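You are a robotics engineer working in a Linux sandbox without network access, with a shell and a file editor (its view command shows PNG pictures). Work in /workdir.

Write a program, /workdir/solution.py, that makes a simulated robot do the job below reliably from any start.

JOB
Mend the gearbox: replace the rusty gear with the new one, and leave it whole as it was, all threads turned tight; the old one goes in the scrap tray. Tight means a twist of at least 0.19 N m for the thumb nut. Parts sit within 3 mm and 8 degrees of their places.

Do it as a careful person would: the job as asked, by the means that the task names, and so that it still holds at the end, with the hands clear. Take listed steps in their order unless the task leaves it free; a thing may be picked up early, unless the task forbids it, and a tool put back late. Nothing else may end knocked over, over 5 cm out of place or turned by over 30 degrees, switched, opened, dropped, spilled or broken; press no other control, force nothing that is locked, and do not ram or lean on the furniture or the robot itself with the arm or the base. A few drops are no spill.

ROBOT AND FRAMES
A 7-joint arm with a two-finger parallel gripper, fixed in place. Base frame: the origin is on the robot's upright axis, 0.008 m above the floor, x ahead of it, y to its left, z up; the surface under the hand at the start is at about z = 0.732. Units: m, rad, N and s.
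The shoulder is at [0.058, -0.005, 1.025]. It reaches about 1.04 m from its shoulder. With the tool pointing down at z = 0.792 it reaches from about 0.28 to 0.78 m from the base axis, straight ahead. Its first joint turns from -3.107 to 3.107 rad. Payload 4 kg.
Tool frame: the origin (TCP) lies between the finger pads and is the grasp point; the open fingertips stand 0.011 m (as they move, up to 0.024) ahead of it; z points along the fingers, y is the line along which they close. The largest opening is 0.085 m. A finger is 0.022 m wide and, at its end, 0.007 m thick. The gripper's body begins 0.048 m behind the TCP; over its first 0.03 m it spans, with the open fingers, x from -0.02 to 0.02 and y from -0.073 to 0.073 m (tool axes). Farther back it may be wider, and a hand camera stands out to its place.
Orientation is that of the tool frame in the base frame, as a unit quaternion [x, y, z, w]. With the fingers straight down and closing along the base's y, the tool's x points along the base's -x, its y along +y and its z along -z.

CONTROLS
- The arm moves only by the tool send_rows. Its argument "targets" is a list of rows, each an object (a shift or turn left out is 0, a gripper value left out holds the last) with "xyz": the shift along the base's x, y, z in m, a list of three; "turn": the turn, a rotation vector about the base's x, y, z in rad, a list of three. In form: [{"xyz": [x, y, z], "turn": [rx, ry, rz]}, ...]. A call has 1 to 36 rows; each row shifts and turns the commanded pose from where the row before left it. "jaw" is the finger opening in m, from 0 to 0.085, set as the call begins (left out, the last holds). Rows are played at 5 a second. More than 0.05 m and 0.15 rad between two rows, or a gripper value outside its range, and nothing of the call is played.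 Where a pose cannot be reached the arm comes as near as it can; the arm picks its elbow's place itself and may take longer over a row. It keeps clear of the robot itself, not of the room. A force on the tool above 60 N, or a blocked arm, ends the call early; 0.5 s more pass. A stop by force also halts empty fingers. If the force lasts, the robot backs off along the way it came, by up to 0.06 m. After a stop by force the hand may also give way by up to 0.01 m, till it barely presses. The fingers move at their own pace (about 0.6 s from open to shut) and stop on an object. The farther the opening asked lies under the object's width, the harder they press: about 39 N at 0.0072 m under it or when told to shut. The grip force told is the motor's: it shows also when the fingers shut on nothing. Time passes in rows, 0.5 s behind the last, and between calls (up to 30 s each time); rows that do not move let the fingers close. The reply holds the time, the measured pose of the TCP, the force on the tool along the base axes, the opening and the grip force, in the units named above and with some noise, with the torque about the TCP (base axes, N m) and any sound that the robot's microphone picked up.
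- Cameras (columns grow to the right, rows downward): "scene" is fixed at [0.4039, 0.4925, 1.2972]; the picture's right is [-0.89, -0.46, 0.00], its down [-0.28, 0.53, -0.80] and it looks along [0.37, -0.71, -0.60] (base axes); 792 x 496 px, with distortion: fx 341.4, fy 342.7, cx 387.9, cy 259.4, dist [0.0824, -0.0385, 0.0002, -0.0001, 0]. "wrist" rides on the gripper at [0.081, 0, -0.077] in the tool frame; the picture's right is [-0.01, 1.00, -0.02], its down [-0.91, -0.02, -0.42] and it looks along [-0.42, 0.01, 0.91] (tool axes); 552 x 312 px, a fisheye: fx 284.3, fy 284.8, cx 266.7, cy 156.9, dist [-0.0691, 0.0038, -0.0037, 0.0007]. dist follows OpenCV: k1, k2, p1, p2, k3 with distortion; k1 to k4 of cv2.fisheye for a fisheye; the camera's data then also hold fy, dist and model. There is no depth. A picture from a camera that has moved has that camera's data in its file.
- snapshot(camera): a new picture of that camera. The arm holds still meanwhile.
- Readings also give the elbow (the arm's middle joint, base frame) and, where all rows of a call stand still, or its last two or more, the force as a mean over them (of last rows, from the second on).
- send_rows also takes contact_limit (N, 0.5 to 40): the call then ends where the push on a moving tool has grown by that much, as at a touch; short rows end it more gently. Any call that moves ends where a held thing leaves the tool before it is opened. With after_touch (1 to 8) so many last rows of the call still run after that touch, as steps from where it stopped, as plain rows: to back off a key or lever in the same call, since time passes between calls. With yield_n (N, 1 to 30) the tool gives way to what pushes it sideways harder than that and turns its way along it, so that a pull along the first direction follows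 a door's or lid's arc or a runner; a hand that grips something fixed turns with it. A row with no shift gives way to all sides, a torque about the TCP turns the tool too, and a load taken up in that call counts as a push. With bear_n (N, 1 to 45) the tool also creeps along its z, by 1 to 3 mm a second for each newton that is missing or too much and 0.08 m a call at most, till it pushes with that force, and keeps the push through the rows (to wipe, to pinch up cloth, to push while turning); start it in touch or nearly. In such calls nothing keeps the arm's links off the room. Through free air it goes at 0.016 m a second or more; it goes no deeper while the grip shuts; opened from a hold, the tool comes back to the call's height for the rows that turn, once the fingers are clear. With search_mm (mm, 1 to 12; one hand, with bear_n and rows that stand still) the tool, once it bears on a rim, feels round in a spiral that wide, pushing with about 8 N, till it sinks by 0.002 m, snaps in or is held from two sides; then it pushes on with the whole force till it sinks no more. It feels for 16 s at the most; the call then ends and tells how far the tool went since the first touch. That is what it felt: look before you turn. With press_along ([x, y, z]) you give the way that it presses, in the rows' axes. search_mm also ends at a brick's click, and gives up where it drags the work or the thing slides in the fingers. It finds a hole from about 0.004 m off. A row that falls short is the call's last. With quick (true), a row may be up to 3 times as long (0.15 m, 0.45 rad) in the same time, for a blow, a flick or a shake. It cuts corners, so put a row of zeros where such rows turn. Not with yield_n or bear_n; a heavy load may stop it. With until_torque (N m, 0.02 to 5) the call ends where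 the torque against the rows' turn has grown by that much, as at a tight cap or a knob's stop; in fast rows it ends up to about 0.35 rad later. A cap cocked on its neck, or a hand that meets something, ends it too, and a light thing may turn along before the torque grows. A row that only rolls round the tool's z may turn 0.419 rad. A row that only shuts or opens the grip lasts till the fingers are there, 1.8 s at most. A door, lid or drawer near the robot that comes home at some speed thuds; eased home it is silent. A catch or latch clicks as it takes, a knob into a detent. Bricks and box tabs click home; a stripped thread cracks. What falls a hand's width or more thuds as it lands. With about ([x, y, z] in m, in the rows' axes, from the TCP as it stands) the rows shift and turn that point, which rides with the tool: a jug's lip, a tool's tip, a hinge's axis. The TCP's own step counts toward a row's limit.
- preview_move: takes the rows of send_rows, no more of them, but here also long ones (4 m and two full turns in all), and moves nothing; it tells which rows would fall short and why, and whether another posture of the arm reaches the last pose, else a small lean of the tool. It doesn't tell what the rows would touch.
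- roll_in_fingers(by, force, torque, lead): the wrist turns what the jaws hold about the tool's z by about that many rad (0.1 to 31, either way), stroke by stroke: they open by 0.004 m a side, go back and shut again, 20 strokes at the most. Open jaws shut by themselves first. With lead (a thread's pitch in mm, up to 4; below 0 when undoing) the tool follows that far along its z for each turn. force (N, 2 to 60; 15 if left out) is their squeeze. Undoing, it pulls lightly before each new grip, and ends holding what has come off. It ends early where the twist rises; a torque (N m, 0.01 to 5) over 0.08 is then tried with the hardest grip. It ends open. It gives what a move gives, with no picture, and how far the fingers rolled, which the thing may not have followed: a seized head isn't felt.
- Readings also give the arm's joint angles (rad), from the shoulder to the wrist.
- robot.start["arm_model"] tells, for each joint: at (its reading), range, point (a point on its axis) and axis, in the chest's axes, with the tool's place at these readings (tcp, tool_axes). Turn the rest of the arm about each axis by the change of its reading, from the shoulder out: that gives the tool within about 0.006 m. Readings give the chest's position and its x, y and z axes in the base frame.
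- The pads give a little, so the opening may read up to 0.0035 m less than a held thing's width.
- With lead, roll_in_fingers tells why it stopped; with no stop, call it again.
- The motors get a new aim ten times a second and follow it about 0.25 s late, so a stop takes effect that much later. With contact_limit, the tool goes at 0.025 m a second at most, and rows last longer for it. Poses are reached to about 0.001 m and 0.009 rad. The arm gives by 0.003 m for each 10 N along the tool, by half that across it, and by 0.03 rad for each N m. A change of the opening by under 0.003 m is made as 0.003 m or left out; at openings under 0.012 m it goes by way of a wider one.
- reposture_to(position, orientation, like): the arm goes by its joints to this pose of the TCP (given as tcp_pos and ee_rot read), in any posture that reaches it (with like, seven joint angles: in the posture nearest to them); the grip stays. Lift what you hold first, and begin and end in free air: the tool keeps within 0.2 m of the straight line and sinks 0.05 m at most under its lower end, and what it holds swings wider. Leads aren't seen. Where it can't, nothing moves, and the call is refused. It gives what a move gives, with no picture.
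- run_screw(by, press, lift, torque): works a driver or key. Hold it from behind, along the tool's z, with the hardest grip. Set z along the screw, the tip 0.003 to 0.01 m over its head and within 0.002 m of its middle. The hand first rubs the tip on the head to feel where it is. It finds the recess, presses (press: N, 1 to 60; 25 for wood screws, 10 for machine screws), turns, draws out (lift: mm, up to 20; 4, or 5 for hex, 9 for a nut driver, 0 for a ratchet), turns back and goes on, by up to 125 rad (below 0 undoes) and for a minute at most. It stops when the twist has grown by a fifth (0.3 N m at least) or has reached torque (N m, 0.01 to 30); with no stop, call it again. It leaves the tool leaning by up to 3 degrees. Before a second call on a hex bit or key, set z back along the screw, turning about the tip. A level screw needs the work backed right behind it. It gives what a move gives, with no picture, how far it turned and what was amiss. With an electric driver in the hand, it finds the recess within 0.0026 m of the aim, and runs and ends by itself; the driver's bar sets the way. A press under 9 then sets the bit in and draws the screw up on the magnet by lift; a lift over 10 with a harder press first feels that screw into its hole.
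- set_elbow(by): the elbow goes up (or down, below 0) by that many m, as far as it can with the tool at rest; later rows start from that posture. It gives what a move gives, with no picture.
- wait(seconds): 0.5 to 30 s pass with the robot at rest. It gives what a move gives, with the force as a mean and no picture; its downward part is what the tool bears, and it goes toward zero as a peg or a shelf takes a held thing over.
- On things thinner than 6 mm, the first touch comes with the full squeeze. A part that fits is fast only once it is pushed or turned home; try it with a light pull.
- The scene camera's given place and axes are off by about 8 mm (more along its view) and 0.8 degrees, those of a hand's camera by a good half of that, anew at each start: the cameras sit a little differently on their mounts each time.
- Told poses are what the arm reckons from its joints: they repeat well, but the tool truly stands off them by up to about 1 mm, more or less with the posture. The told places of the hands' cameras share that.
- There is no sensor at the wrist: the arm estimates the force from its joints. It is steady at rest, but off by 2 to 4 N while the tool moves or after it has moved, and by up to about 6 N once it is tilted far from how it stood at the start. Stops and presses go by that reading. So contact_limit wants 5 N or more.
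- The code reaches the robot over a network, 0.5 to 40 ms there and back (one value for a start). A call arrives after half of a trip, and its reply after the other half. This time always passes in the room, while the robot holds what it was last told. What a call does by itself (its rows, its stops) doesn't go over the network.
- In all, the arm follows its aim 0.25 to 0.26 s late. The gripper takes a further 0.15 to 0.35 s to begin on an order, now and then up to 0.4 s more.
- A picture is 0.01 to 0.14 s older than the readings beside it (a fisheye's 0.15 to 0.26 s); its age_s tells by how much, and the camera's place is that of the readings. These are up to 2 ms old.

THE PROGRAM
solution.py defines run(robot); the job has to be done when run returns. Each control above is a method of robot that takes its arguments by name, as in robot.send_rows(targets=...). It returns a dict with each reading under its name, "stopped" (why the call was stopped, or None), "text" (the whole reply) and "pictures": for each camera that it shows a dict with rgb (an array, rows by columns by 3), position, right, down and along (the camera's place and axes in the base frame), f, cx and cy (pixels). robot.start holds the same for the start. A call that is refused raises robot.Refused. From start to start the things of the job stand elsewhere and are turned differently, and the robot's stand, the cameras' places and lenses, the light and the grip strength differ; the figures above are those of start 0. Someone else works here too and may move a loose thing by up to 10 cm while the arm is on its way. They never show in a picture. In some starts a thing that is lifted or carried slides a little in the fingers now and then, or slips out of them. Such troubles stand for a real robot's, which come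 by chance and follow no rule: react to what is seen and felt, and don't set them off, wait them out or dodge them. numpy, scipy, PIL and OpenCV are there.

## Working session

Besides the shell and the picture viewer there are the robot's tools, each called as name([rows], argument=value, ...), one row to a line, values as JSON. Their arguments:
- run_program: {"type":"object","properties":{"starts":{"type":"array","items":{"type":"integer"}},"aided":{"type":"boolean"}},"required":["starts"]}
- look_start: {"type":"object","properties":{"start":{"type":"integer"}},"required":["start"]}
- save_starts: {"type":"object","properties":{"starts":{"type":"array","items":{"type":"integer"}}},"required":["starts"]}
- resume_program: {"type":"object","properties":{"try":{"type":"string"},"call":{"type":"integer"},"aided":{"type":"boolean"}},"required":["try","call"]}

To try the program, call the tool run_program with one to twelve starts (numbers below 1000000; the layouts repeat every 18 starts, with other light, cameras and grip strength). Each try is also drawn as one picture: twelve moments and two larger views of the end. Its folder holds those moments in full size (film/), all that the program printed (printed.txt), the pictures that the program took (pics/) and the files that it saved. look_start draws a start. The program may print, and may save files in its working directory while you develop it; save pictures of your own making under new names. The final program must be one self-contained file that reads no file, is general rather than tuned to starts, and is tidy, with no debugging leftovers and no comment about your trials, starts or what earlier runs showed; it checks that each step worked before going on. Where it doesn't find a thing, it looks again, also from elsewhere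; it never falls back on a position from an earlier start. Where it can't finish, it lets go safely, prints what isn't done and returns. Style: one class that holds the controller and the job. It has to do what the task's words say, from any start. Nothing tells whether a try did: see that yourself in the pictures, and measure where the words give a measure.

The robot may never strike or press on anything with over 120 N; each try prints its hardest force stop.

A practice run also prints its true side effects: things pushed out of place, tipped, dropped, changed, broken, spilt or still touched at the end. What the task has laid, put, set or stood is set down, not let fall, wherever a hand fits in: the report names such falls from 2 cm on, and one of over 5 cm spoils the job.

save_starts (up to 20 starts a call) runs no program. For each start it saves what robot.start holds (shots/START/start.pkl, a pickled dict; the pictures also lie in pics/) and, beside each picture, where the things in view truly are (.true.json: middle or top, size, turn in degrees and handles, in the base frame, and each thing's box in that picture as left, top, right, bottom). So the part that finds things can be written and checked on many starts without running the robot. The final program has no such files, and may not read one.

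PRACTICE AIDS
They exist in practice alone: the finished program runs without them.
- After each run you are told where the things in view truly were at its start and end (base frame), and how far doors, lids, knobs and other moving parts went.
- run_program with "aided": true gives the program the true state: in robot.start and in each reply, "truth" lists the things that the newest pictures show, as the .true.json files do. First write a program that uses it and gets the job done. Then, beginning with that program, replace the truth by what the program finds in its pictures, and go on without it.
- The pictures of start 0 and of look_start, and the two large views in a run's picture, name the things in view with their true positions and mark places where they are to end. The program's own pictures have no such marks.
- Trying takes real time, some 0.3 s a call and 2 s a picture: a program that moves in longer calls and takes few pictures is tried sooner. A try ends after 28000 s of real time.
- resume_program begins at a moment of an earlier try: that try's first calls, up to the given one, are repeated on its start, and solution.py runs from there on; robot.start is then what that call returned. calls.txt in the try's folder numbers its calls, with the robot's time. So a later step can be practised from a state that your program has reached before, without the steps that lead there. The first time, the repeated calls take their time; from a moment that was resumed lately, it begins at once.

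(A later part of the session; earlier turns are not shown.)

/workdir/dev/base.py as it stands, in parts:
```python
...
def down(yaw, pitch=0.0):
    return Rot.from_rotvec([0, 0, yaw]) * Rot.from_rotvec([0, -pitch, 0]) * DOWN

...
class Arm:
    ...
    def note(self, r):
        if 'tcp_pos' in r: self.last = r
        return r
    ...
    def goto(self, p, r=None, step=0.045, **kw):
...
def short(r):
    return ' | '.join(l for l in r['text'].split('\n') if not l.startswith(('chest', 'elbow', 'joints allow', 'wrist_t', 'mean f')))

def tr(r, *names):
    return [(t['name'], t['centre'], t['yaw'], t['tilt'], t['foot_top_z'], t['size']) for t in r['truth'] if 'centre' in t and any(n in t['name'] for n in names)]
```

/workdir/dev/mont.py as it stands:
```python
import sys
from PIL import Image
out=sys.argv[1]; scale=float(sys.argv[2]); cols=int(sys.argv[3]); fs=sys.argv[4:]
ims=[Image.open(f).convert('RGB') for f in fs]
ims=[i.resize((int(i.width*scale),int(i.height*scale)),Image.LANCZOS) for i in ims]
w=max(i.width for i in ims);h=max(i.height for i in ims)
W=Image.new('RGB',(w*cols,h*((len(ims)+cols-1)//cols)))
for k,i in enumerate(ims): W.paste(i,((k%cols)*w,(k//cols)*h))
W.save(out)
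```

View /workdir/pics/a.png

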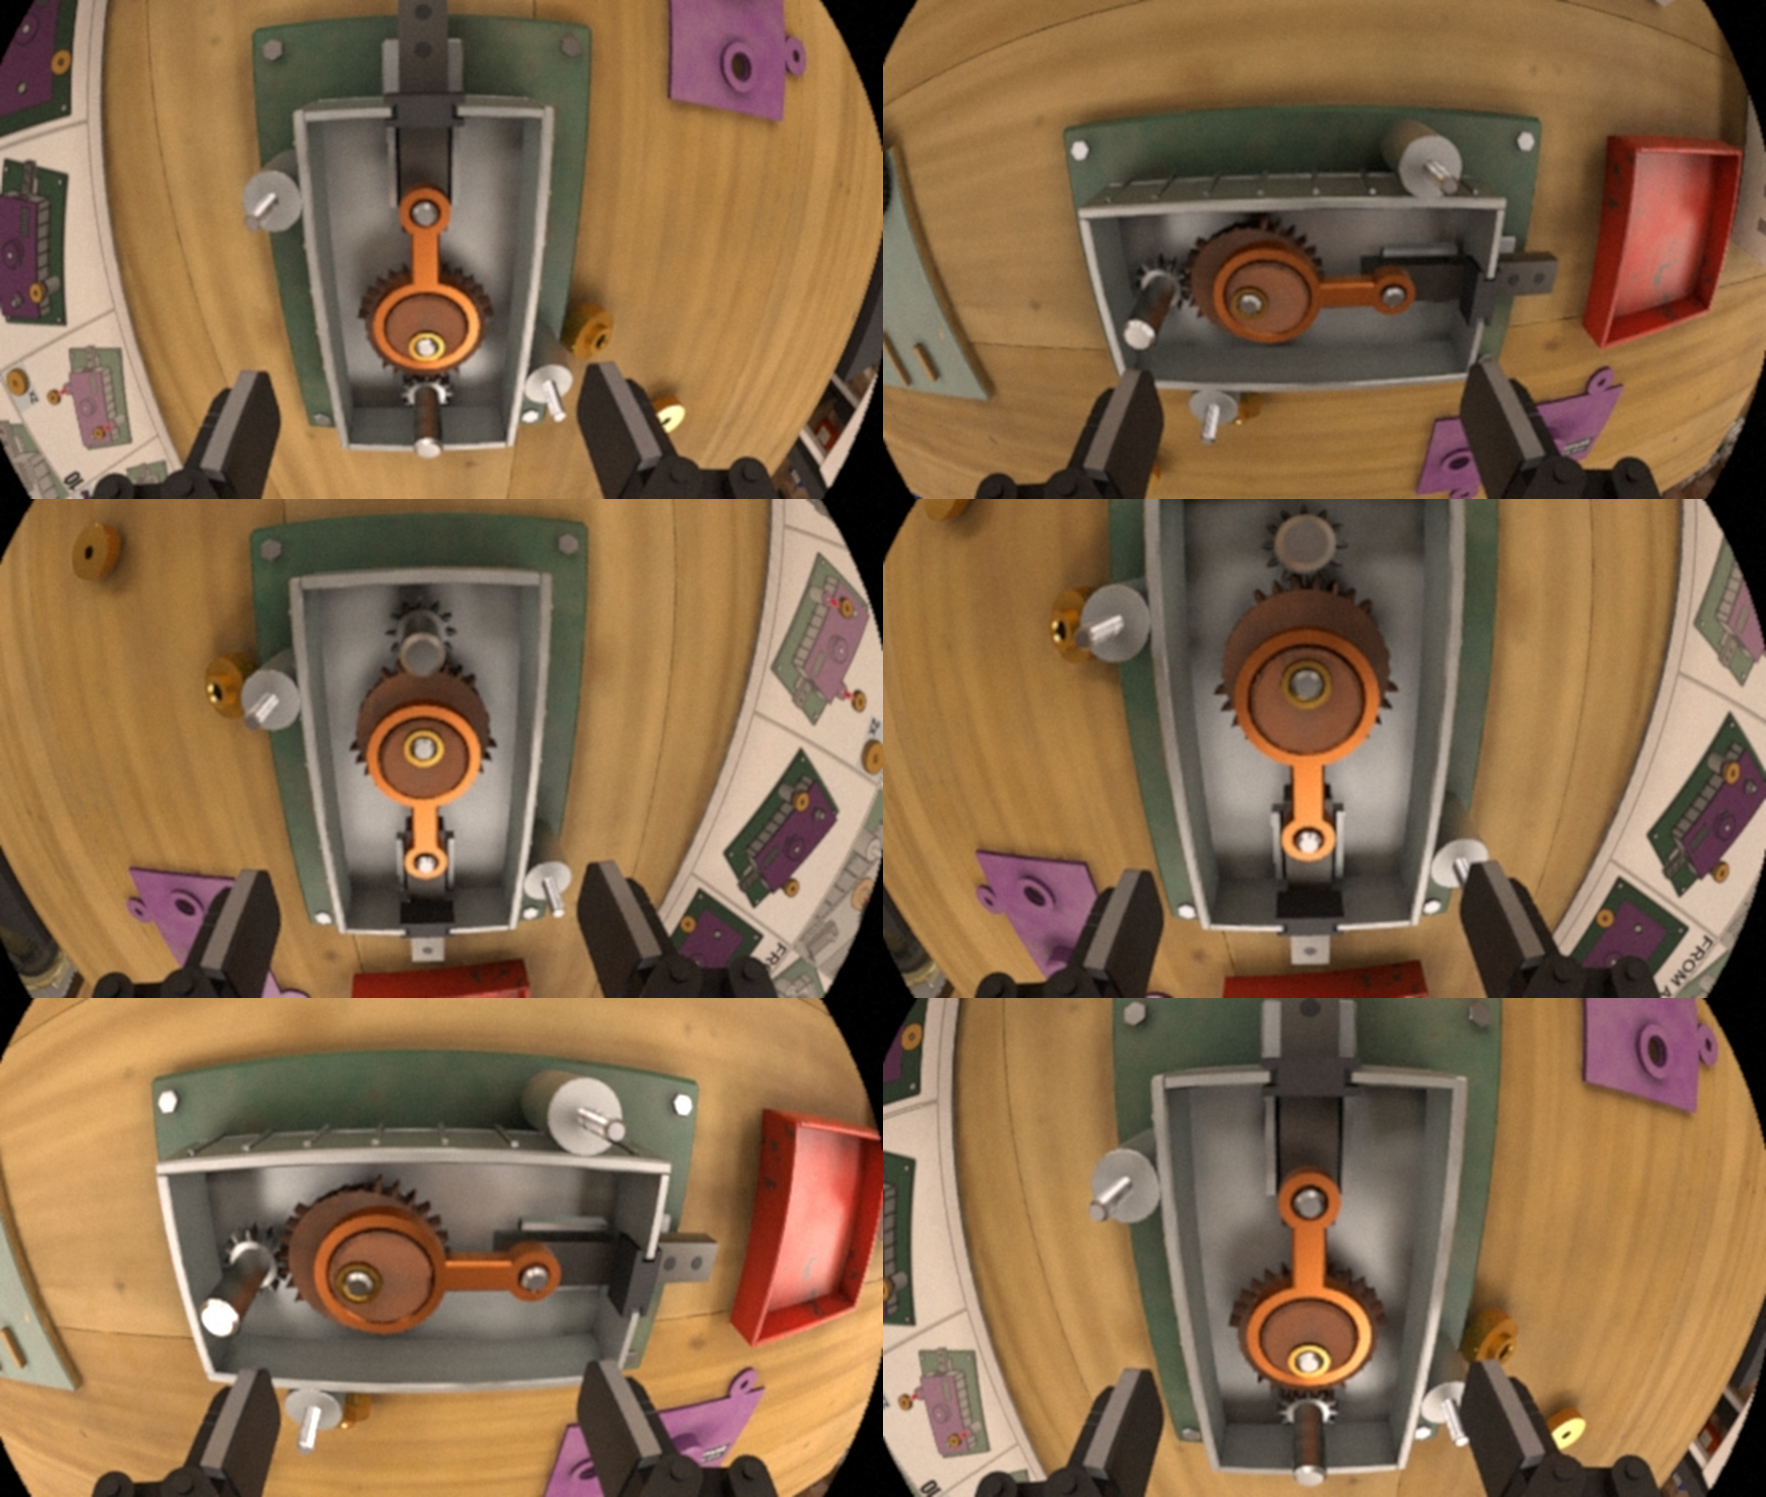

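View /workdir/pics/b.png

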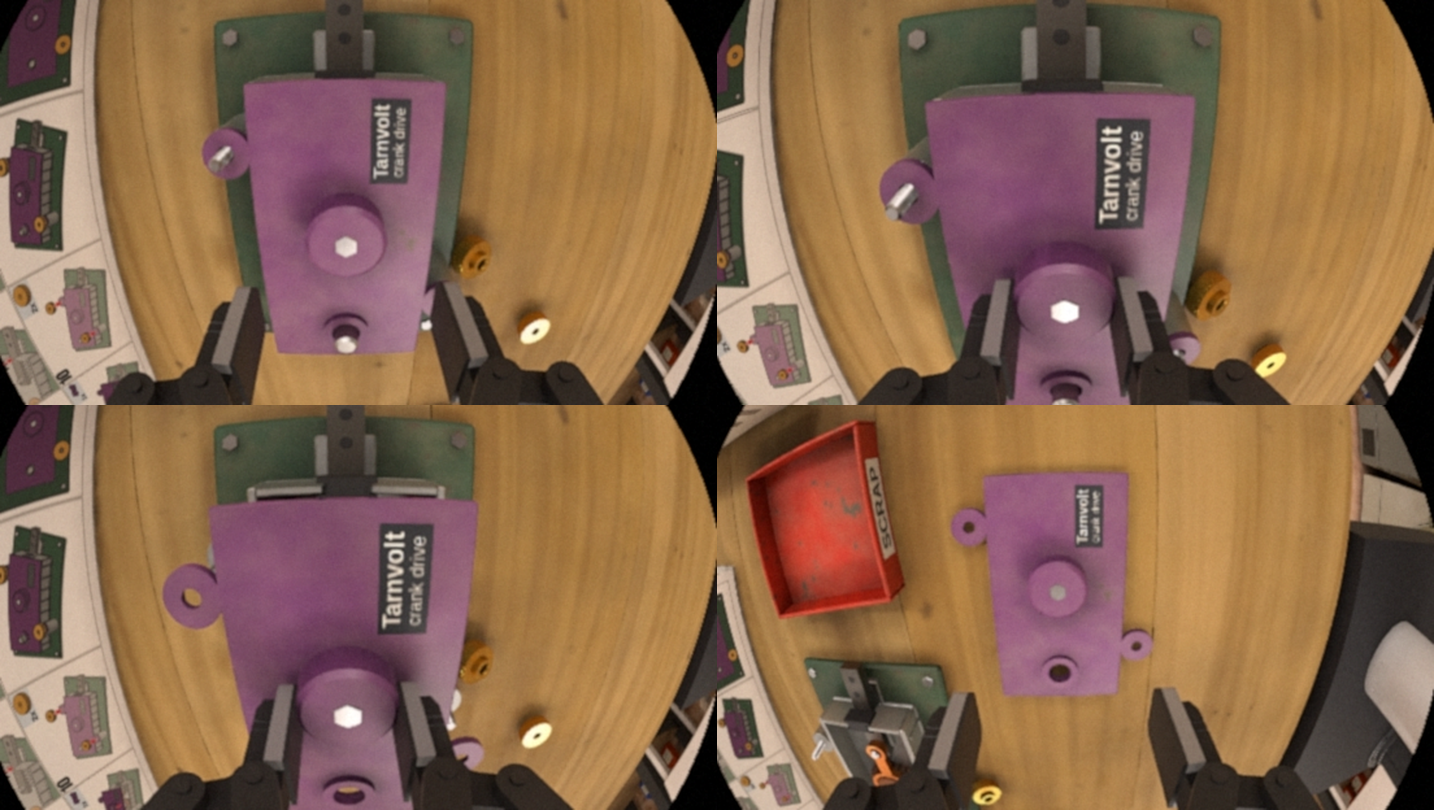

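```bash
cd /workdir; python3 - <<'EOF'
import json,math
for s in range(18):
    T={}
    for c in ['scene','wrist']:
        for th in json.load(open(f'shots/{s}/pics/000_{c}.true.json'))['things']:
            if 'centre' in th: T[th['name']]=th
    c=T['gear case']; 
    if 'drive slider' in T:
        d=T['drive slider']['centre']; print(s, round(math.hypot(d[0]-c['centre'][0],d[1]-c['centre'][1]),4),end='; ')
EOF
cat >> dev/base.py <<'EOF'

import pickle
class Rec(Arm):
    def __init__(self, robot):
        self.recs = []
        super().__init__(robot)
    def snap(self, tag='', cam='wrist'):
        r = self.note(self.robot.snapshot(camera=cam))
        self.recs.append(dict(tag=tag, pic=r['pictures'][cam], truth=r.get('truth'), **{k: self.last.get(k) for k in ('t', 'tcp_pos', 'ee_rot', 'grip_width', 'joint angles')}))
        return r
    def save(self): pickle.dump(self.recs, open('recs.pkl', 'wb'))
    def rows(self, rows, **kw): return self.note(self.robot.send_rows(targets=rows, **kw))
def get(r, name):
    return [t for t in r['truth'] if t['name'] == name and 'centre' in t]
EOF
cat dev/base.py > solution.py; cat >> solution.py <<'EOF'

def run(robot):
    import time
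    a = Rec(robot)
    try: job(a, robot)
    finally: a.save()

def job(a, robot):
    import time; t0 = time.time()
    seen = {}
    for y in (-0.05, 0.2, 0.45):
        a.goto([0.55, y, 1.06], down(math.pi, -0.42), jaw=0.085)
        for t in a.snap('over')['truth']:
            if 'centre' in t: seen[t['name']] = t
    print(short(a.last))
    c = seen['gear case']; T = c['foot_top_z'][0]; cy = math.radians(c['yaw']); C = c['centre']
    def W(x, y, z): return np.array([C[0] + x * math.cos(cy) - y * math.sin(cy), C[1] + x * math.sin(cy) + y * math.cos(cy), T + z])
    az = math.atan2(C[1], C[0] - 0.06)
    print({k: (v['centre'], v['yaw']) for k, v in seen.items() if k in ('gearbox leaflet', 'gear board', 'scrap tray', 'gear', 'gear case')})
    g = np.array(seen['gear']['centre'])
    gaz = math.atan2(g[1], g[0] - 0.06); u = np.array([math.cos(gaz), math.sin(gaz), 0])
    for back, h in ((0.05, 0.13), (0.04, 0.05)):
        print(short(a.goto(g - back * u + [0, 0, h], down(gaz + math.pi, -0.42)))); a.snap('gear')
    a.goto(a.p + [0, 0, 0.1])
    for k, (dj, h) in enumerate(((-2.2, 0.13), (-0.75, 0.13), (0.75, 0.13), (2.2, 0.13), (1.5, 0.095), (-1.5, 0.095))):
        a.goto(W(0, 0, h), down(az + math.pi + dj)); a.snap('cal')
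    print(short(a.last), time.time() - t0)
    p = W(-0.04, -0.05, 0.073)
    paz = math.atan2(p[1], p[0] - 0.06)
    a.goto(W(-0.04, -0.05, 0.1), down(paz + math.pi - 2.5), jaw=0.036); a.snap('nut')
    a.goto(p, step=0.02); a.snap('nut')
    z = 0
    for k in range(12):
        r0 = a.rows([{}], jaw=0.0)
        r1 = a.rows([dict(turn=[0, 0, 5.0 / 12])] * 12)
        r2 = a.rows([dict(xyz=[0, 0, 0.004])])
        for r in (r0, r1, r2): print('  ', r['t'], r['tcp_pos'], r['contact_force'], r['wrist_torque'], r['grip_width'], r['joint angles'][2], r['joint angles'][6], r['stopped'])
        if r2['contact_force'][2] > -5: break
        a.rows([dict(xyz=[0, 0, -0.0032])], jaw=0.036)
        r = a.rows([dict(turn=[0, 0, -5.0 / 12])] * 12)
        print(k, r['t'], r['tcp_pos'], round(time.time() - t0))
    print(tr(a.snap('held'), 'nut'))
EOF
```

```text
0 0.0652; 1 0.0645; 2 0.0654; 3 0.0652; 4 0.0648; 5 0.0645; 7 0.065; 8 0.0644; 9 0.0644; 10 0.065; 11 0.0648; 12 0.0652; 13 0.0652; 14 0.0653; 15 0.0655; 16 0.0659; 
```

run_program(starts=[2,4], aided=true)

```text
start 2: the program ran to its end; ended at 68 s after 41 calls; force stops 0; side effects: gb nut is still touched; picture: runs/009_start2/film.png
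truly, at the start (base frame, m): gear case middle [0.694, 0.112, 0.762], turned -61.0 degrees; gear middle [0.738, 0.36, 0.75], turned 97.0 degrees; drive pinion middle [0.667, 0.162, 0.771], turned -61.0 degrees; drive slider middle [0.726, 0.055, 0.759], turned -61.0 degrees; gear case cover middle [0.692, 0.116, 0.783], turned -61.0 degrees; thumb nut middle [0.631, 0.123, 0.785], turned -61.0 degrees; thumb nut middle [0.757, 0.101, 0.785], turned -61.0 degrees; scrap tray top [0.847, -0.072, 0.736], turned -121.0 degrees
truly, at the end (base frame, m): gear case middle [0.694, 0.112, 0.762], turned -61.0 degrees; gear middle [0.738, 0.36, 0.75], turned 97.0 degrees; drive pinion middle [0.667, 0.162, 0.771], turned -61.0 degrees; gear case cover middle [0.692, 0.116, 0.783], turned -61.0 degrees; thumb nut middle [0.631, 0.123, 0.788], turned 79.0 degrees; thumb nut middle [0.757, 0.101, 0.785], turned -61.0 degrees; scrap tray middle [0.847, -0.072, 0.744], turned -121.0 degrees; gear board middle [0.703, 0.44, 0.74], turned -89.0 degrees; gearbox leaflet middle [0.974, 0.269, 0.865], turned -75.0 degrees
tact_force: [0.9, -0.3, 0.0] | grip_width: 0.0853 | grasp_force: 0.0 | joint angles: [3.058, -0.831, 1.592, 1.433, 1.246, 1.557, -1.361] | out of reach, approached as far as the arm can: row 3 (row 3: joint 1 at its end (1 is at the shoulder); short by 0.029 m and 0.0 rad)
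{'gear case': ([0.694, 0.112, 0.762], -61.0), 'gear': ([0.738, 0.36, 0.75], 97.0), 'scrap tray': ([0.847, -0.072, 0.744], -121.0), 'gear board': ([0.703, 0.44, 0.74], -89.0)}
t: 12.3 | tcp_pos: [0.653, 0.3239, 0.9322] | ee_rot: [0.964, 0.167, 0.205, -0.034] | contact_force: [0.7, -1.8, -0.7] | grip_width: 0.0853 | grasp_force: 0.0 | joint angles: [3.065, -1.133, 1.674, 1.353, 1.463, 1.321, -0.951] | out of reach, approached as far as the arm can: row 5 (row 5: joint 1 at its end (1 is at the shoulder); short by 0.029 m and 0.07 rad)
t: 13.3 | tcp_pos: [0.6706, 0.3277, 0.8888] | ee_rot: [0.959, 0.189, 0.206, -0.042] | contact_force: [0.4, -0.5, -0.8] | grip_width: 0.0853 | grasp_force: 0.1 | joint angles: [3.06, -1.232, 1.67, 1.346, 1.548, 1.279, -0.908] | out of reach, approached as far as the arm can: row 2 (row 2: joint 1 at its end (1 is at the shoulder); short by 0.024 m and 0.035 rad)
t: 29.6 | tcp_pos: [0.6936, 0.1122, 0.8263] | ee_rot: [0.789, -0.614, 0.0, -0.001] | contact_force: [0.7, -0.3, 1.5] | grip_width: 0.0853 | grasp_force: 0.0 | joint angles: [2.875, -1.34, 1.712, 0.997, 1.3, 1.578, -2.037] 24.752986669540405
   33.9 [0.6309, 0.1237, 0.8044] [-0.4, -0.3, 1.2] [0.25, 0.24, -0.04] 0.0255 2.142 -3.063 None
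   39.4 [0.631, 0.123, 0.8051] [-0.5, 0.2, 2.8] [0.08, -0.09, -0.14] 0.0255 1.571 1.751 None
   40.1 [0.631, 0.123, 0.8051] [1.3, 0.6, -6.3] [0.06, -0.13, -0.14] 0.0255 1.571 1.751 None
0 46.7 [0.6316, 0.1234, 0.8055] 63
   47.8 [0.6304, 0.123, 0.8056] [0.0, 0.2, 1.9] [0.22, 0.25, -0.15] 0.026 2.473 -2.883 None
   53.2 [0.6306, 0.1234, 0.8067] [-2.3, 0.5, 2.6] [0.24, 0.07, -0.15] 0.026 1.56 1.752 None
   53.9 [0.6306, 0.1233, 0.8067] [-0.9, 0.9, -5.1] [0.27, 0.04, -0.11] 0.026 1.56 1.752 None
1 60.6 [0.6317, 0.123, 0.8063] 93
   61.8 [0.631, 0.1236, 0.8062] [-0.3, 1.0, 1.4] [0.16, 0.15, -0.08] 0.0253 2.492 -2.869 None
   67.1 [0.6311, 0.1229, 0.8073] [1.6, 0.2, 4.3] [0.16, 0.22, -0.09] 0.0253 1.566 1.758 None
   67.8 [0.6311, 0.1229, 0.8073] [3.4, 0.2, -4.3] [0.17, 0.18, -0.05] 0.0253 1.566 1.754 None
[('thumb nut', [0.631, 0.123, 0.788], 79.0, 0, [0.78, 0.795], [0.026, 0.026, 0.015]), ('thumb nut', [0.757, 0.101, 0.785], -61.0, 0, [0.778, 0.793], [0.026, 0.026, 0.015])]

start 4: the program ran to its end; ended at 126 s after 66 calls; force stops 0; side effects: gb nut is still touched; picture: runs/009_start4/film.png
truly, at the start (base frame, m): gear case middle [0.471, 0.311, 0.772], turned -70.0 degrees; gear middle [0.52, 0.527, 0.759], turned 170.0 degrees; drive pinion middle [0.452, 0.365, 0.781], turned -70.0 degrees; drive slider middle [0.493, 0.25, 0.768], turned -70.0 degrees; slider wiper middle [0.494, 0.248, 0.776], turned -70.0 degrees; gear case cover middle [0.469, 0.316, 0.793], turned -70.0 degrees; thumb nut middle [0.41, 0.332, 0.795], turned -70.0 degrees; thumb nut middle [0.532, 0.291, 0.795], turned -70.0 degrees; scrap tray top [0.636, 0.024, 0.745], turned -90.0 degrees; green work t-shirt middle [0.748, -0.187, 0.801], its own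 corners (two of the hem, then the upper outer ends) [[0.775, -0.1, 0.748], [0.761, -0.142, 0.748], [0.697, -0.117, 0.764], [0.713, -0.109, 0.747]], the middle of its top edge [0.742, -0.206, 0.843], 10% lying open; scrap tray middle [0.636, 0.024, 0.754], turned -90.0 degrees; small laundry basket middle [0.745, -0.194, 0.786], turned -85.0 degrees
truly, at the end (base frame, m): gear case middle [0.471, 0.311, 0.772], turned -70.0 degrees; gear middle [0.52, 0.527, 0.759], turned 170.0 degrees; drive pinion middle [0.452, 0.365, 0.781], turned -70.0 degrees; drive slider middle [0.493, 0.25, 0.768], turned -70.0 degrees; gear case cover middle [0.469, 0.316, 0.793], turned -70.0 degrees; thumb nut middle [0.411, 0.332, 0.805], turned 55.0 degrees; thumb nut middle [0.532, 0.291, 0.795], turned -70.0 degrees; scrap tray top [0.636, 0.024, 0.745], turned -90.0 degrees; gear board middle [0.523, 0.583, 0.75], turned -93.0 degrees; scrap tray middle [0.636, 0.024, 0.754], turned -90.0 degrees; gearbox leaflet middle [0.822, 0.396, 0.874], turned -90.0 degrees
3318, 0.8144] [-1.4, 0.9, -7.4] [0.05, -0.14, -0.12] 0.026 -1.18 1.674 None
0 48.6 [0.4102, 0.3322, 0.8144] 60
   49.7 [0.4104, 0.332, 0.8143] [-1.3, -0.8, 0.0] [0.05, -0.27, -0.17] 0.0252 1.246 -1.642 None
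   54.0 [0.4105, 0.3319, 0.8148] [-3.6, -2.3, 1.7] [0.42, -0.27, 0.12] 0.0252 -1.129 1.707 None
   54.7 [0.4105, 0.3319, 0.8148] [-2.1, -0.4, -7.2] [0.46, -0.31, 0.12] 0.0252 -1.127 1.707 None
1 60.4 [0.4103, 0.3322, 0.8153] 88
   61.5 [0.4104, 0.332, 0.8152] [-1.2, 0.1, 0.0] [0.09, -0.12, -0.11] 0.026 1.218 -1.658 None
   65.8 [0.4103, 0.3318, 0.8158] [-2.1, -1.1, 3.1] [0.12, -0.03, -0.07] 0.026 -1.028 1.752 None
   66.6 [0.4104, 0.3318, 0.8158] [-0.2, 0.7, -6.5] [0.18, -0.07, -0.07] 0.026 -1.026 1.751 None
2 72.2 [0.4104, 0.3317, 0.8164] 115
   73.3 [0.4104, 0.3318, 0.8161] [-1.3, -1.9, 1.0] [0.35, -0.33, -0.12] 0.0252 1.143 -1.698 None
   77.6 [0.41, 0.3319, 0.8166] [-1.4, -1.7, 3.1] [0.18, -0.09, -0.1] 0.0252 -1.082 1.724 None
   78.3 [0.41, 0.3319, 0.8167] [0.6, 0.7, -6.9] [0.24, -0.11, -0.09] 0.0252 -1.08 1.723 None
3 84.0 [0.4102, 0.3325, 0.817] 140
   85.1 [0.4104, 0.3317, 0.8163] [1.5, -1.4, -0.7] [0.33, 0.17, -0.09] 0.026 1.141 -1.7 None
   89.4 [0.41, 0.3319, 0.8168] [-2.7, -0.1, -0.2] [0.23, -0.22, -0.06] 0.026 -1.084 1.731 None
   90.1 [0.4101, 0.3317, 0.8169] [-0.7, 0.8, -7.9] [0.21, -0.26, -0.08] 0.026 -1.082 1.728 None
4 95.7 [0.4108, 0.3323, 0.8178] 163
   96.8 [0.4103, 0.3314, 0.8179] [1.5, 0.4, 0.0] [0.0, 0.14, 0.05] 0.0256 1.14 -1.696 None
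   101.0 [0.4099, 0.3317, 0.8184] [-1.6, -0.9, 1.1] [0.13, -0.19, -0.2] 0.0252 -1.082 1.733 None
   101.8 [0.4099, 0.3317, 0.8184] [0.2, 1.0, -8.3] [0.26, -0.13, -0.23] 0.0252 -1.08 1.733 None
5 107.3 [0.4101, 0.3322, 0.8183] 188
   108.6 [0.4106, 0.3321, 0.8184] [-2.1, 0.4, 2.1] [0.3, -0.27, 0.0] 0.026 1.115 -1.717 None
   113.0 [0.4105, 0.332, 0.8193] [-1.4, -1.2, 2.1] [0.15, 0.05, -0.14] 0.026 -1.162 1.689 None
   113.7 [0.4105, 0.332, 0.8193] [0.2, 0.8, -7.8] [0.21, 0.02, -0.09] 0.026 -1.161 1.689 None
6 119.2 [0.4101, 0.3325, 0.8192] 212
   120.5 [0.4104, 0.3317, 0.8189] [-1.0, -0.9, 0.4] [0.47, -0.01, 0.0] 0.0256 1.216 -1.656 None
   124.9 [0.4106, 0.3318, 0.8191] [-1.7, -1.0, -1.4] [0.24, -0.08, 0.08] 0.0252 -1.19 1.677 None
   125.7 [0.4106, 0.3314, 0.823] [-0.9, -2.3, -1.8] [0.35, -0.17, 0.02] 0.0252 -1.192 1.679 None
[('thumb nut', [0.411, 0.332, 0.805], 55.0, 0, [0.797, 0.812], [0.026, 0.026, 0.015]), ('thumb nut', [0.532, 0.291, 0.795], -70.0, 0, [0.787, 0.802], [0.026, 0.026, 0.015])]
```

```bash
cd /workdir; d=$(ls -d runs/* | tail -1); ls -la --time-style=full-iso runs/*/printed.txt | tail -2; ls $d; head -20 $d/printed.txt
```

```text
-rw-r--r-- 1 agent agent 2589 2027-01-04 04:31:28.072684624 +0000 runs/009_start2/printed.txt
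-rw-r--r-- 1 agent agent 3853 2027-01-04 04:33:24.308688873 +0000 runs/009_start4/printed.txt
calls.txt
film
film.png
pics
printed.txt
recs.pkl
solution.py
t: 9.4 | tcp_pos: [0.55, 0.4488, 1.0596] | ee_rot: [0.978, -0.002, 0.207, 0.001] | contact_force: [-0.7, -1.7, 0.2] | grip_width: 0.0853 | grasp_force: 0.0 | joint angles: [0.88, 0.682, -0.016, 0.918, 0.346, 1.29, -0.949]
{'gear case': ([0.471, 0.311, 0.772], -70.0), 'gear': ([0.52, 0.527, 0.759], 170.0), 'scrap tray': ([0.636, 0.024, 0.754], -90.0), 'gearbox leaflet': ([0.822, 0.396, 0.874], -90.0), 'gear board': ([0.523, 0.583, 0.75], -93.0)}
t: 11.5 | tcp_pos: [0.4872, 0.4894, 0.8894] | ee_rot: [0.889, 0.406, 0.192, -0.089] | contact_force: [-0.2, -1.1, 0.7] | grip_width: 0.0853 | grasp_force: 0.0 | joint angles: [0.66, 0.709, -0.321, 1.494, 0.396, 0.565, -0.3]
t: 12.6 | tcp_pos: [0.4929, 0.4967, 0.8084] | ee_rot: [0.89, 0.405, 0.188, -0.088] | contact_force: [-0.8, -1.4, -0.3] | grip_width: 0.0853 | grasp_force: 0.1 | joint angles: [0.707, 0.843, -0.244, 1.517, 0.436, 0.407, -0.346]
t: 33.3 | tcp_pos: [0.471, 0.3107, 0.8359] | ee_rot: [0.909, -0.416, -0.003, 0.0] | contact_force: [-0.8, -0.2, 0.2] | grip_width: 0.0853 | grasp_force: 0.1 | joint angles: [0.716, 0.707, 0.122, 1.553, -0.108, 0.894, -1.414] 27.766329050064087
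   37.7 [0.4103, 0.3313, 0.8136] [-0.6, -1.3, 0.5] [0.36, -0.17, 0.01] 0.026 0.353 -2.215 None
   42.3 [0.4102, 0.3318, 0.8144] [-3.1, -1.2, 1.2] [0.02, -0.24, -0.12] 0.026 -1.18 1.674 None
   43.0 [0.4102, 0.3318, 0.8144] [-1.4, 0.9, -7.4] [0.05, -0.14, -0.12] 0.026 -1.18 1.674 None
0 48.6 [0.4102, 0.3322, 0.8144] 60
   49.7 [0.4104, 0.332, 0.8143] [-1.3, -0.8, 0.0] [0.05, -0.27, -0.17] 0.0252 1.246 -1.642 None
   54.0 [0.4105, 0.3319, 0.8148] [-3.6, -2.3, 1.7] [0.42, -0.27, 0.12] 0.0252 -1.129 1.707 None
   54.7 [0.4105, 0.3319, 0.8148] [-2.1, -0.4, -7.2] [0.46, -0.31, 0.12] 0.0252 -1.127 1.707 None
1 60.4 [0.4103, 0.3322, 0.8153] 88
   61.5 [0.4104, 0.332, 0.8152] [-1.2, 0.1, 0.0] [0.09, -0.12, -0.11] 0.026 1.218 -1.658 None
   65.8 [0.4103, 0.3318, 0.8158] [-2.1, -1.1, 3.1] [0.12, -0.03, -0.07] 0.026 -1.028 1.752 None
   66.6 [0.4104, 0.3318, 0.8158] [-0.2, 0.7, -6.5] [0.18, -0.07, -0.07] 0.026 -1.026 1.751 None
2 72.2 [0.4104, 0.3317, 0.8164] 115
   73.3 [0.4104, 0.3318, 0.8161] [-1.3, -1.9, 1.0] [0.35, -0.33, -0.12] 0.0252 1.143 -1.698 None
   77.6 [0.41, 0.3319, 0.8166] [-1.4, -1.7, 3.1] [0.18, -0.09, -0.1] 0.0252 -1.082 1.724 None
   78.3 [0.41, 0.3319, 0.8167] [0.6, 0.7, -6.9] [0.24, -0.11, -0.09] 0.0252 -1.08 1.723 None
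```

```bash
cd /workdir; python3 - <<'EOF'
import pickle
for s in range(18):
    d=pickle.load(open(f'shots/{s}/start.pkl','rb'))
    print(s,d['tcp_pos'],d['joint angles'],d['elbow'], d['arm_model']['point'][1], d['pictures']['wrist']['dist'].tolist())
EOF
f=($(ls runs/009_start4/pics/*wrist.png)); python3 dev/mont.py pics/a.png 1.1 3 ${f[@]:1:12}
```

```text
0 [0.4615, -0.2864, 1.0799] [-0.33, 0.457, 0.503, 1.196, -0.215, 1.539, -2.346] [0.237, -0.067, 1.4013] [0.0583, -0.0051, 0.0] [-0.0691, 0.0038, -0.0037, 0.0007]
1 [0.4099, -0.2078, 1.0949] [-0.084, 0.241, 0.6, 1.457, -0.136, 1.485, -2.457] [0.1631, -0.0149, 1.432] [0.0595, -0.0054, 0.0] [-0.0626, 0.0125, -0.0042, 0.0013]
2 [0.4821, -0.0462, 1.0269] [2.168, -0.836, 1.464, 1.593, 0.831, 1.634, 2.457] [0.242, -0.2481, 1.3121] [0.0644, 0.003, 0.0] [-0.0225, -0.0121, -0.0067, 0.0022]
3 [0.4354, 0.2035, 1.0908] [0.117, 0.321, -0.541, 1.377, 0.164, 1.487, 2.491] [0.189, 0.009, 1.425] [0.0606, -0.0053, 0.0] [-0.0829, -0.0163, -0.0069, 0.001]
4 [0.528, -0.1282, 0.9997] [0.194, 0.52, 0.756, 1.436, -0.36, 1.326, -2.559] [0.27, 0.034, 1.388] [0.061, -0.0053, 0.0] [-0.0994, -0.0161, -0.0029, 0.0009]
5 [0.2706, 0.3388, 1.0451] [0.997, 0.227, -0.019, 1.6, 0.003, 1.312, 2.126] [0.1161, 0.0761, 1.4349] [0.0645, -0.0029, 0.0] [-0.0334, 0.0016, -0.0026, 0.0018]
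6 [0.4121, 0.1355, 1.0006] [-0.281, 0.318, -0.841, 1.749, 0.253, 1.189, 2.51] [0.1801, -0.0421, 1.426] [0.0585, -0.0052, 0.0] [-0.0731, -0.0161, -0.0044, 0.0023]
7 [0.4717, -0.1308, 1.0431] [0.298, 0.375, 0.881, 1.525, -0.291, 1.377, -2.536] [0.2138, 0.0391, 1.414] [0.0616, -0.0051, 0.0] [-0.0617, -0.0034, -0.0033, 0.0014]
8 [0.4015, 0.2242, 1.088] [0.236, 0.264, -0.459, 1.445, 0.117, 1.459, 2.449] [0.1648, 0.019, 1.4321] [0.0613, -0.0052, 0.0] [-0.0252, 0.0137, -0.0036, 0.0013]
9 [0.3637, -0.3093, 1.0389] [-0.771, 0.309, 0.035, 1.508, -0.01, 1.323, -2.334] [0.148, -0.0931, 1.425] [0.0563, -0.0039, 0.0] [-0.0762, 0.0136, -0.0066, 0.0018]
10 [0.2831, 0.3624, 1.066] [1.004, 0.279, -0.016, 1.464, 0.003, 1.398, 2.122] [0.1271, 0.0951, 1.429] [0.0645, -0.0029, 0.0] [-0.0507, -0.0015, -0.0082, 0.0012]
11 [0.4348, 0.1122, 1.0485] [-0.501, 0.407, -1.129, 1.588, 0.368, 1.386, 2.477] [0.1971, -0.085, 1.414] [0.0574, -0.0047, 0.0] [-0.057, -0.0092, -0.0048, 0.0005]
12 [0.4561, -0.0614, 1.0758] [2.072, -0.764, 1.375, 1.545, 0.759, 1.723, 2.515] [0.207, -0.247, 1.3331] [0.0647, 0.0026, 0.0] [-0.0356, -0.0071, -0.0033, 0.0014]
13 [0.4553, -0.2777, 1.0657] [-0.323, 0.433, 0.476, 1.276, -0.195, 1.478, -2.361] [0.2279, -0.0621, 1.4062] [0.0583, -0.0051, 0.0] [-0.0667, -0.0088, -0.0012, 0.0012]
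14 [0.2945, 0.3526, 1.0897] [0.963, 0.267, -0.023, 1.403, 0.005, 1.471, 2.157] [0.1279, 0.088, 1.4309] [0.0644, -0.0031, 0.0] [-0.0592, -0.0076, -0.0026, 0.0017]
15 [0.4185, -0.2309, 1.0882] [-0.171, 0.29, 0.56, 1.414, -0.152, 1.482, -2.41] [0.181, -0.0272, 1.427] [0.0591, -0.0053, 0.0] [-0.0441, -0.0156, -0.0041, 0.0017]
16 [0.3233, 0.2857, 1.0203] [0.726, 0.227, -0.12, 1.688, 0.028, 1.229, 2.29] [0.1339, 0.058, 1.4351] [0.0636, -0.004, 0.0] [-0.0559, -0.0259, -0.0067, 0.0011]
17 [0.3956, -0.2495, 1.1009] [-0.307, 0.258, 0.456, 1.401, -0.112, 1.51, -2.386] [0.163, -0.039, 1.431] [0.0584, -0.0051, 0.0] [-0.0558, 0.0034, -0.0043, 0.0006]
```

View /workdir/pics/a.png

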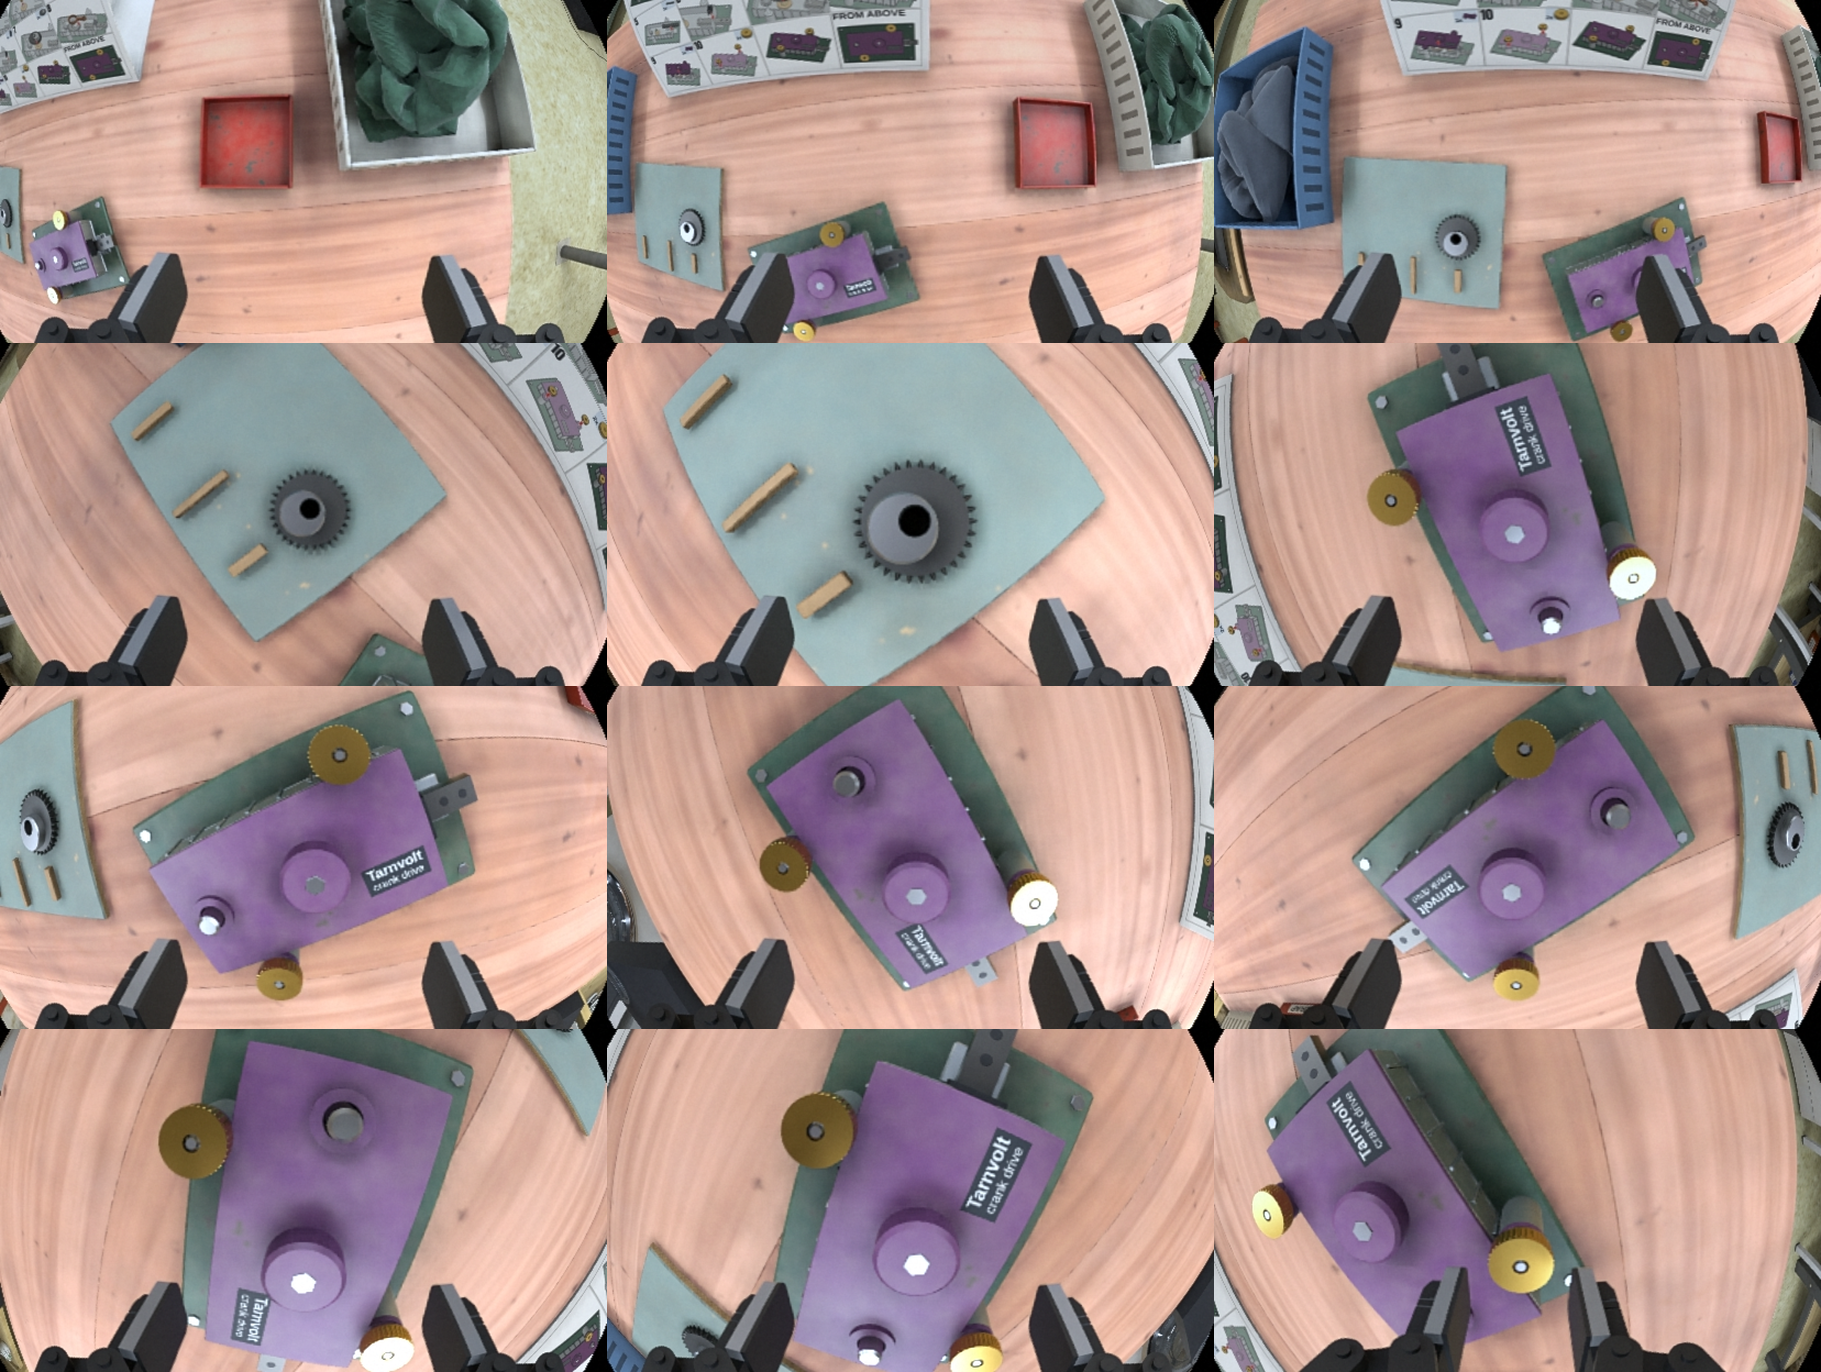

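```bash
cd /workdir; cat >> dev/base.py <<'EOF'
def brief(r):
    return f"{r['t']} p={r['tcp_pos']} f={r['contact_force']} tz={r['wrist_torque'][2]} w={r['grip_width']} g={r['grasp_force']} {r.get('heard','')} {(r['stopped'] or '')[:90]}"
EOF
cat dev/base.py > solution.py; cat >> solution.py <<'EOF'

def run(robot):
    a = Rec(robot)
    try: job(a, robot)
    finally: a.save()

def job(a, robot):
    T = 0.732
    cy = math.radians(-94)
    C = np.array([0.559, 0.04])
    def W(x, y, z): return np.array([C[0] + x * math.cos(cy) - y * math.sin(cy), C[1] + x * math.sin(cy) + y * math.cos(cy), T + z])
    R = down(cy)
    def show(tag, *names):
        print(tag, brief(a.last), [t[:4] for t in tr(a.snap(tag), *names)])
    def lower(p, R, top=0.012):
        a.goto(np.array(p) + [0, 0, top], R)
        return a.goto(np.array(p) - [0, 0, 0.004], R, step=0.002, contact_limit=6)
    # cover
    a.goto(W(0, 0, 0.11), R, jaw=0.05); show('cover0', 'cover')
    a.goto(W(0, 0, 0.073), R, step=0.02)
    a.rows([{}], jaw=0.0); pc = a.p; show('cover1', 'cover')
    a.goto(W(0, 0, 0.10), R, step=0.005); show('cover2', 'cover')
    a.goto([0.40, -0.1, T + 0.10], R)
    lower([0.40, -0.1, T + 0.031], R); pc2 = a.p; show('cover3', 'cover')
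    a.rows([{}], jaw=0.05)
    a.goto([0.40, -0.1, T + 0.11], R); show('cover4', 'cover')
    # rod
    a.goto(W(-0.014, 0, 0.09), R, jaw=0.05); show('rod0', 'rod')
    a.goto(W(-0.014, 0, 0.0285 + 0.023), R, step=0.005, contact_limit=8); show('rod1', 'rod')
    a.rows([{}], jaw=0.0); pr = a.p; show('rod2', 'rod')
    a.goto(pr + [0, 0, 0.014], step=0.003); show('rod3', 'rod', 'bush')
    a.goto(W(-0.014, 0, 0.10)); show('rod4', 'rod')
    a.goto([0.42, 0.04, T + 0.10], R)
    lower([0.42, 0.04, T + 0.0245], R); pr2 = a.p; show('rod5', 'rod')
    a.rows([{}], jaw=0.05)
    a.goto([0.42, 0.04, T + 0.09], R); show('rod6', 'rod')
    # old gear
    a.goto(W(-0.014, 0, 0.09), R, jaw=0.042); show('old0', 'rusty')
    a.goto(W(-0.014, 0, 0.0285 + 0.024), R, step=0.005, contact_limit=8); show('old1', 'rusty')
    a.rows([{}], jaw=0.0); pg = a.p; show('old2', 'rusty')
    a.goto(pg + [0, 0, 0.024], step=0.003); show('old3', 'rusty', 'bush', 'pinion')
    a.goto(W(-0.014, 0, 0.105)); show('old4', 'rusty', 'bush')
    a.goto([0.555, -0.171, T + 0.105], R)
    lower([0.555, -0.171, T + 0.004 + 0.0335], R); show('old5', 'rusty')
    a.rows([{}], jaw=0.042)
    a.goto([0.555, -0.171, T + 0.11], R); show('old6', 'rusty')
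    a.goto(W(-0.014, 0, 0.11), R); show('empty0', 'bush', 'pinion')
    a.goto(W(-0.014, 0, 0.085), R); show('empty1', 'bush', 'pinion')
    a.goto(W(-0.014, 0, 0.11), R)
    # new gear
    gy = math.radians(126)
    e = np.array([0.644 + 0.006 * math.cos(gy), 0.304 + 0.006 * math.sin(gy), 0.741])
    a.goto(e + [0, 0, 0.10], down(gy), jaw=0.05); show('new0', 'gear ')
    a.goto(e + [0, 0, 0.06], down(gy)); show('new0', 'gear ')
    a.goto(e + [0, 0, 0.0335], step=0.005, contact_limit=8)
    a.rows([{}], jaw=0.0); show('new1', 'gear ')
    a.goto(e + [0, 0, 0.10], step=0.02); show('new2', 'gear ')
    a.goto([pg[0], pg[1], T + 0.109], R)
    a.goto(pg + [0, 0, 0.024], R, step=0.01); show('new3', 'bush'); print(get(a.snap(), 'gear'))
    r = a.goto(pg - [0, 0, 0.003], R, step=0.002, contact_limit=6); print('insert', brief(r), pg)
    if a.p[2] > pg[2] + 0.003:
        r = a.rows([{}] * 3, bear_n=8, search_mm=4); print(short(r))
        r = a.goto([a.p[0], a.p[1], pg[2] - 0.003], R, step=0.002, contact_limit=6); print('insert', brief(r), pg)
    print(get(a.snap('new4'), 'gear'))
    a.rows([{}], jaw=0.042)
    a.goto(W(-0.014, 0, 0.10), R); print(get(a.snap('new5'), 'gear'))
    # rod back
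    a.goto(pr2 + [0, 0, 0.075], R, jaw=0.05); a.goto(pr2, R, step=0.02); a.rows([{}], jaw=0.0); show('rodb0', 'rod')
    a.goto(pr2 + [0, 0, 0.075], R); a.goto([pr[0], pr[1], T + 0.10], R); a.goto(pr + [0, 0, 0.014], R, step=0.01); show('rodb1', 'rod')
    r = a.goto(pr - [0, 0, 0.003], R, step=0.002, contact_limit=6); print('insert', brief(r), pr)
    if a.p[2] > pr[2] + 0.003:
        r = a.rows([{}] * 3, bear_n=8, search_mm=4); print(short(r))
    a.rows([{}], jaw=0.05)
    a.goto(W(-0.014, 0, 0.10), R); show('rodb2', 'rod', 'slider')
    # cover back
    a.goto(pc2 + [0, 0, 0.07], R, jaw=0.05); a.goto(pc2, R, step=0.02); a.rows([{}], jaw=0.0); show('coverb0', 'cover')
    a.goto(pc2 + [0, 0, 0.07], R); a.goto(pc + [0, 0, 0.027], R); show('coverb1', 'cover')
    r = a.goto(pc - [0, 0, 0.003], R, step=0.002, contact_limit=6); print('insert', brief(r), pc)
    if a.p[2] > pc[2] + 0.003:
        r = a.rows([{}] * 3, bear_n=8, search_mm=4); print(short(r))
    a.rows([{}], jaw=0.05)
    a.goto(W(0, 0, 0.11), R); show('coverb2', 'cover')
EOF
```

```text
(no output)
```

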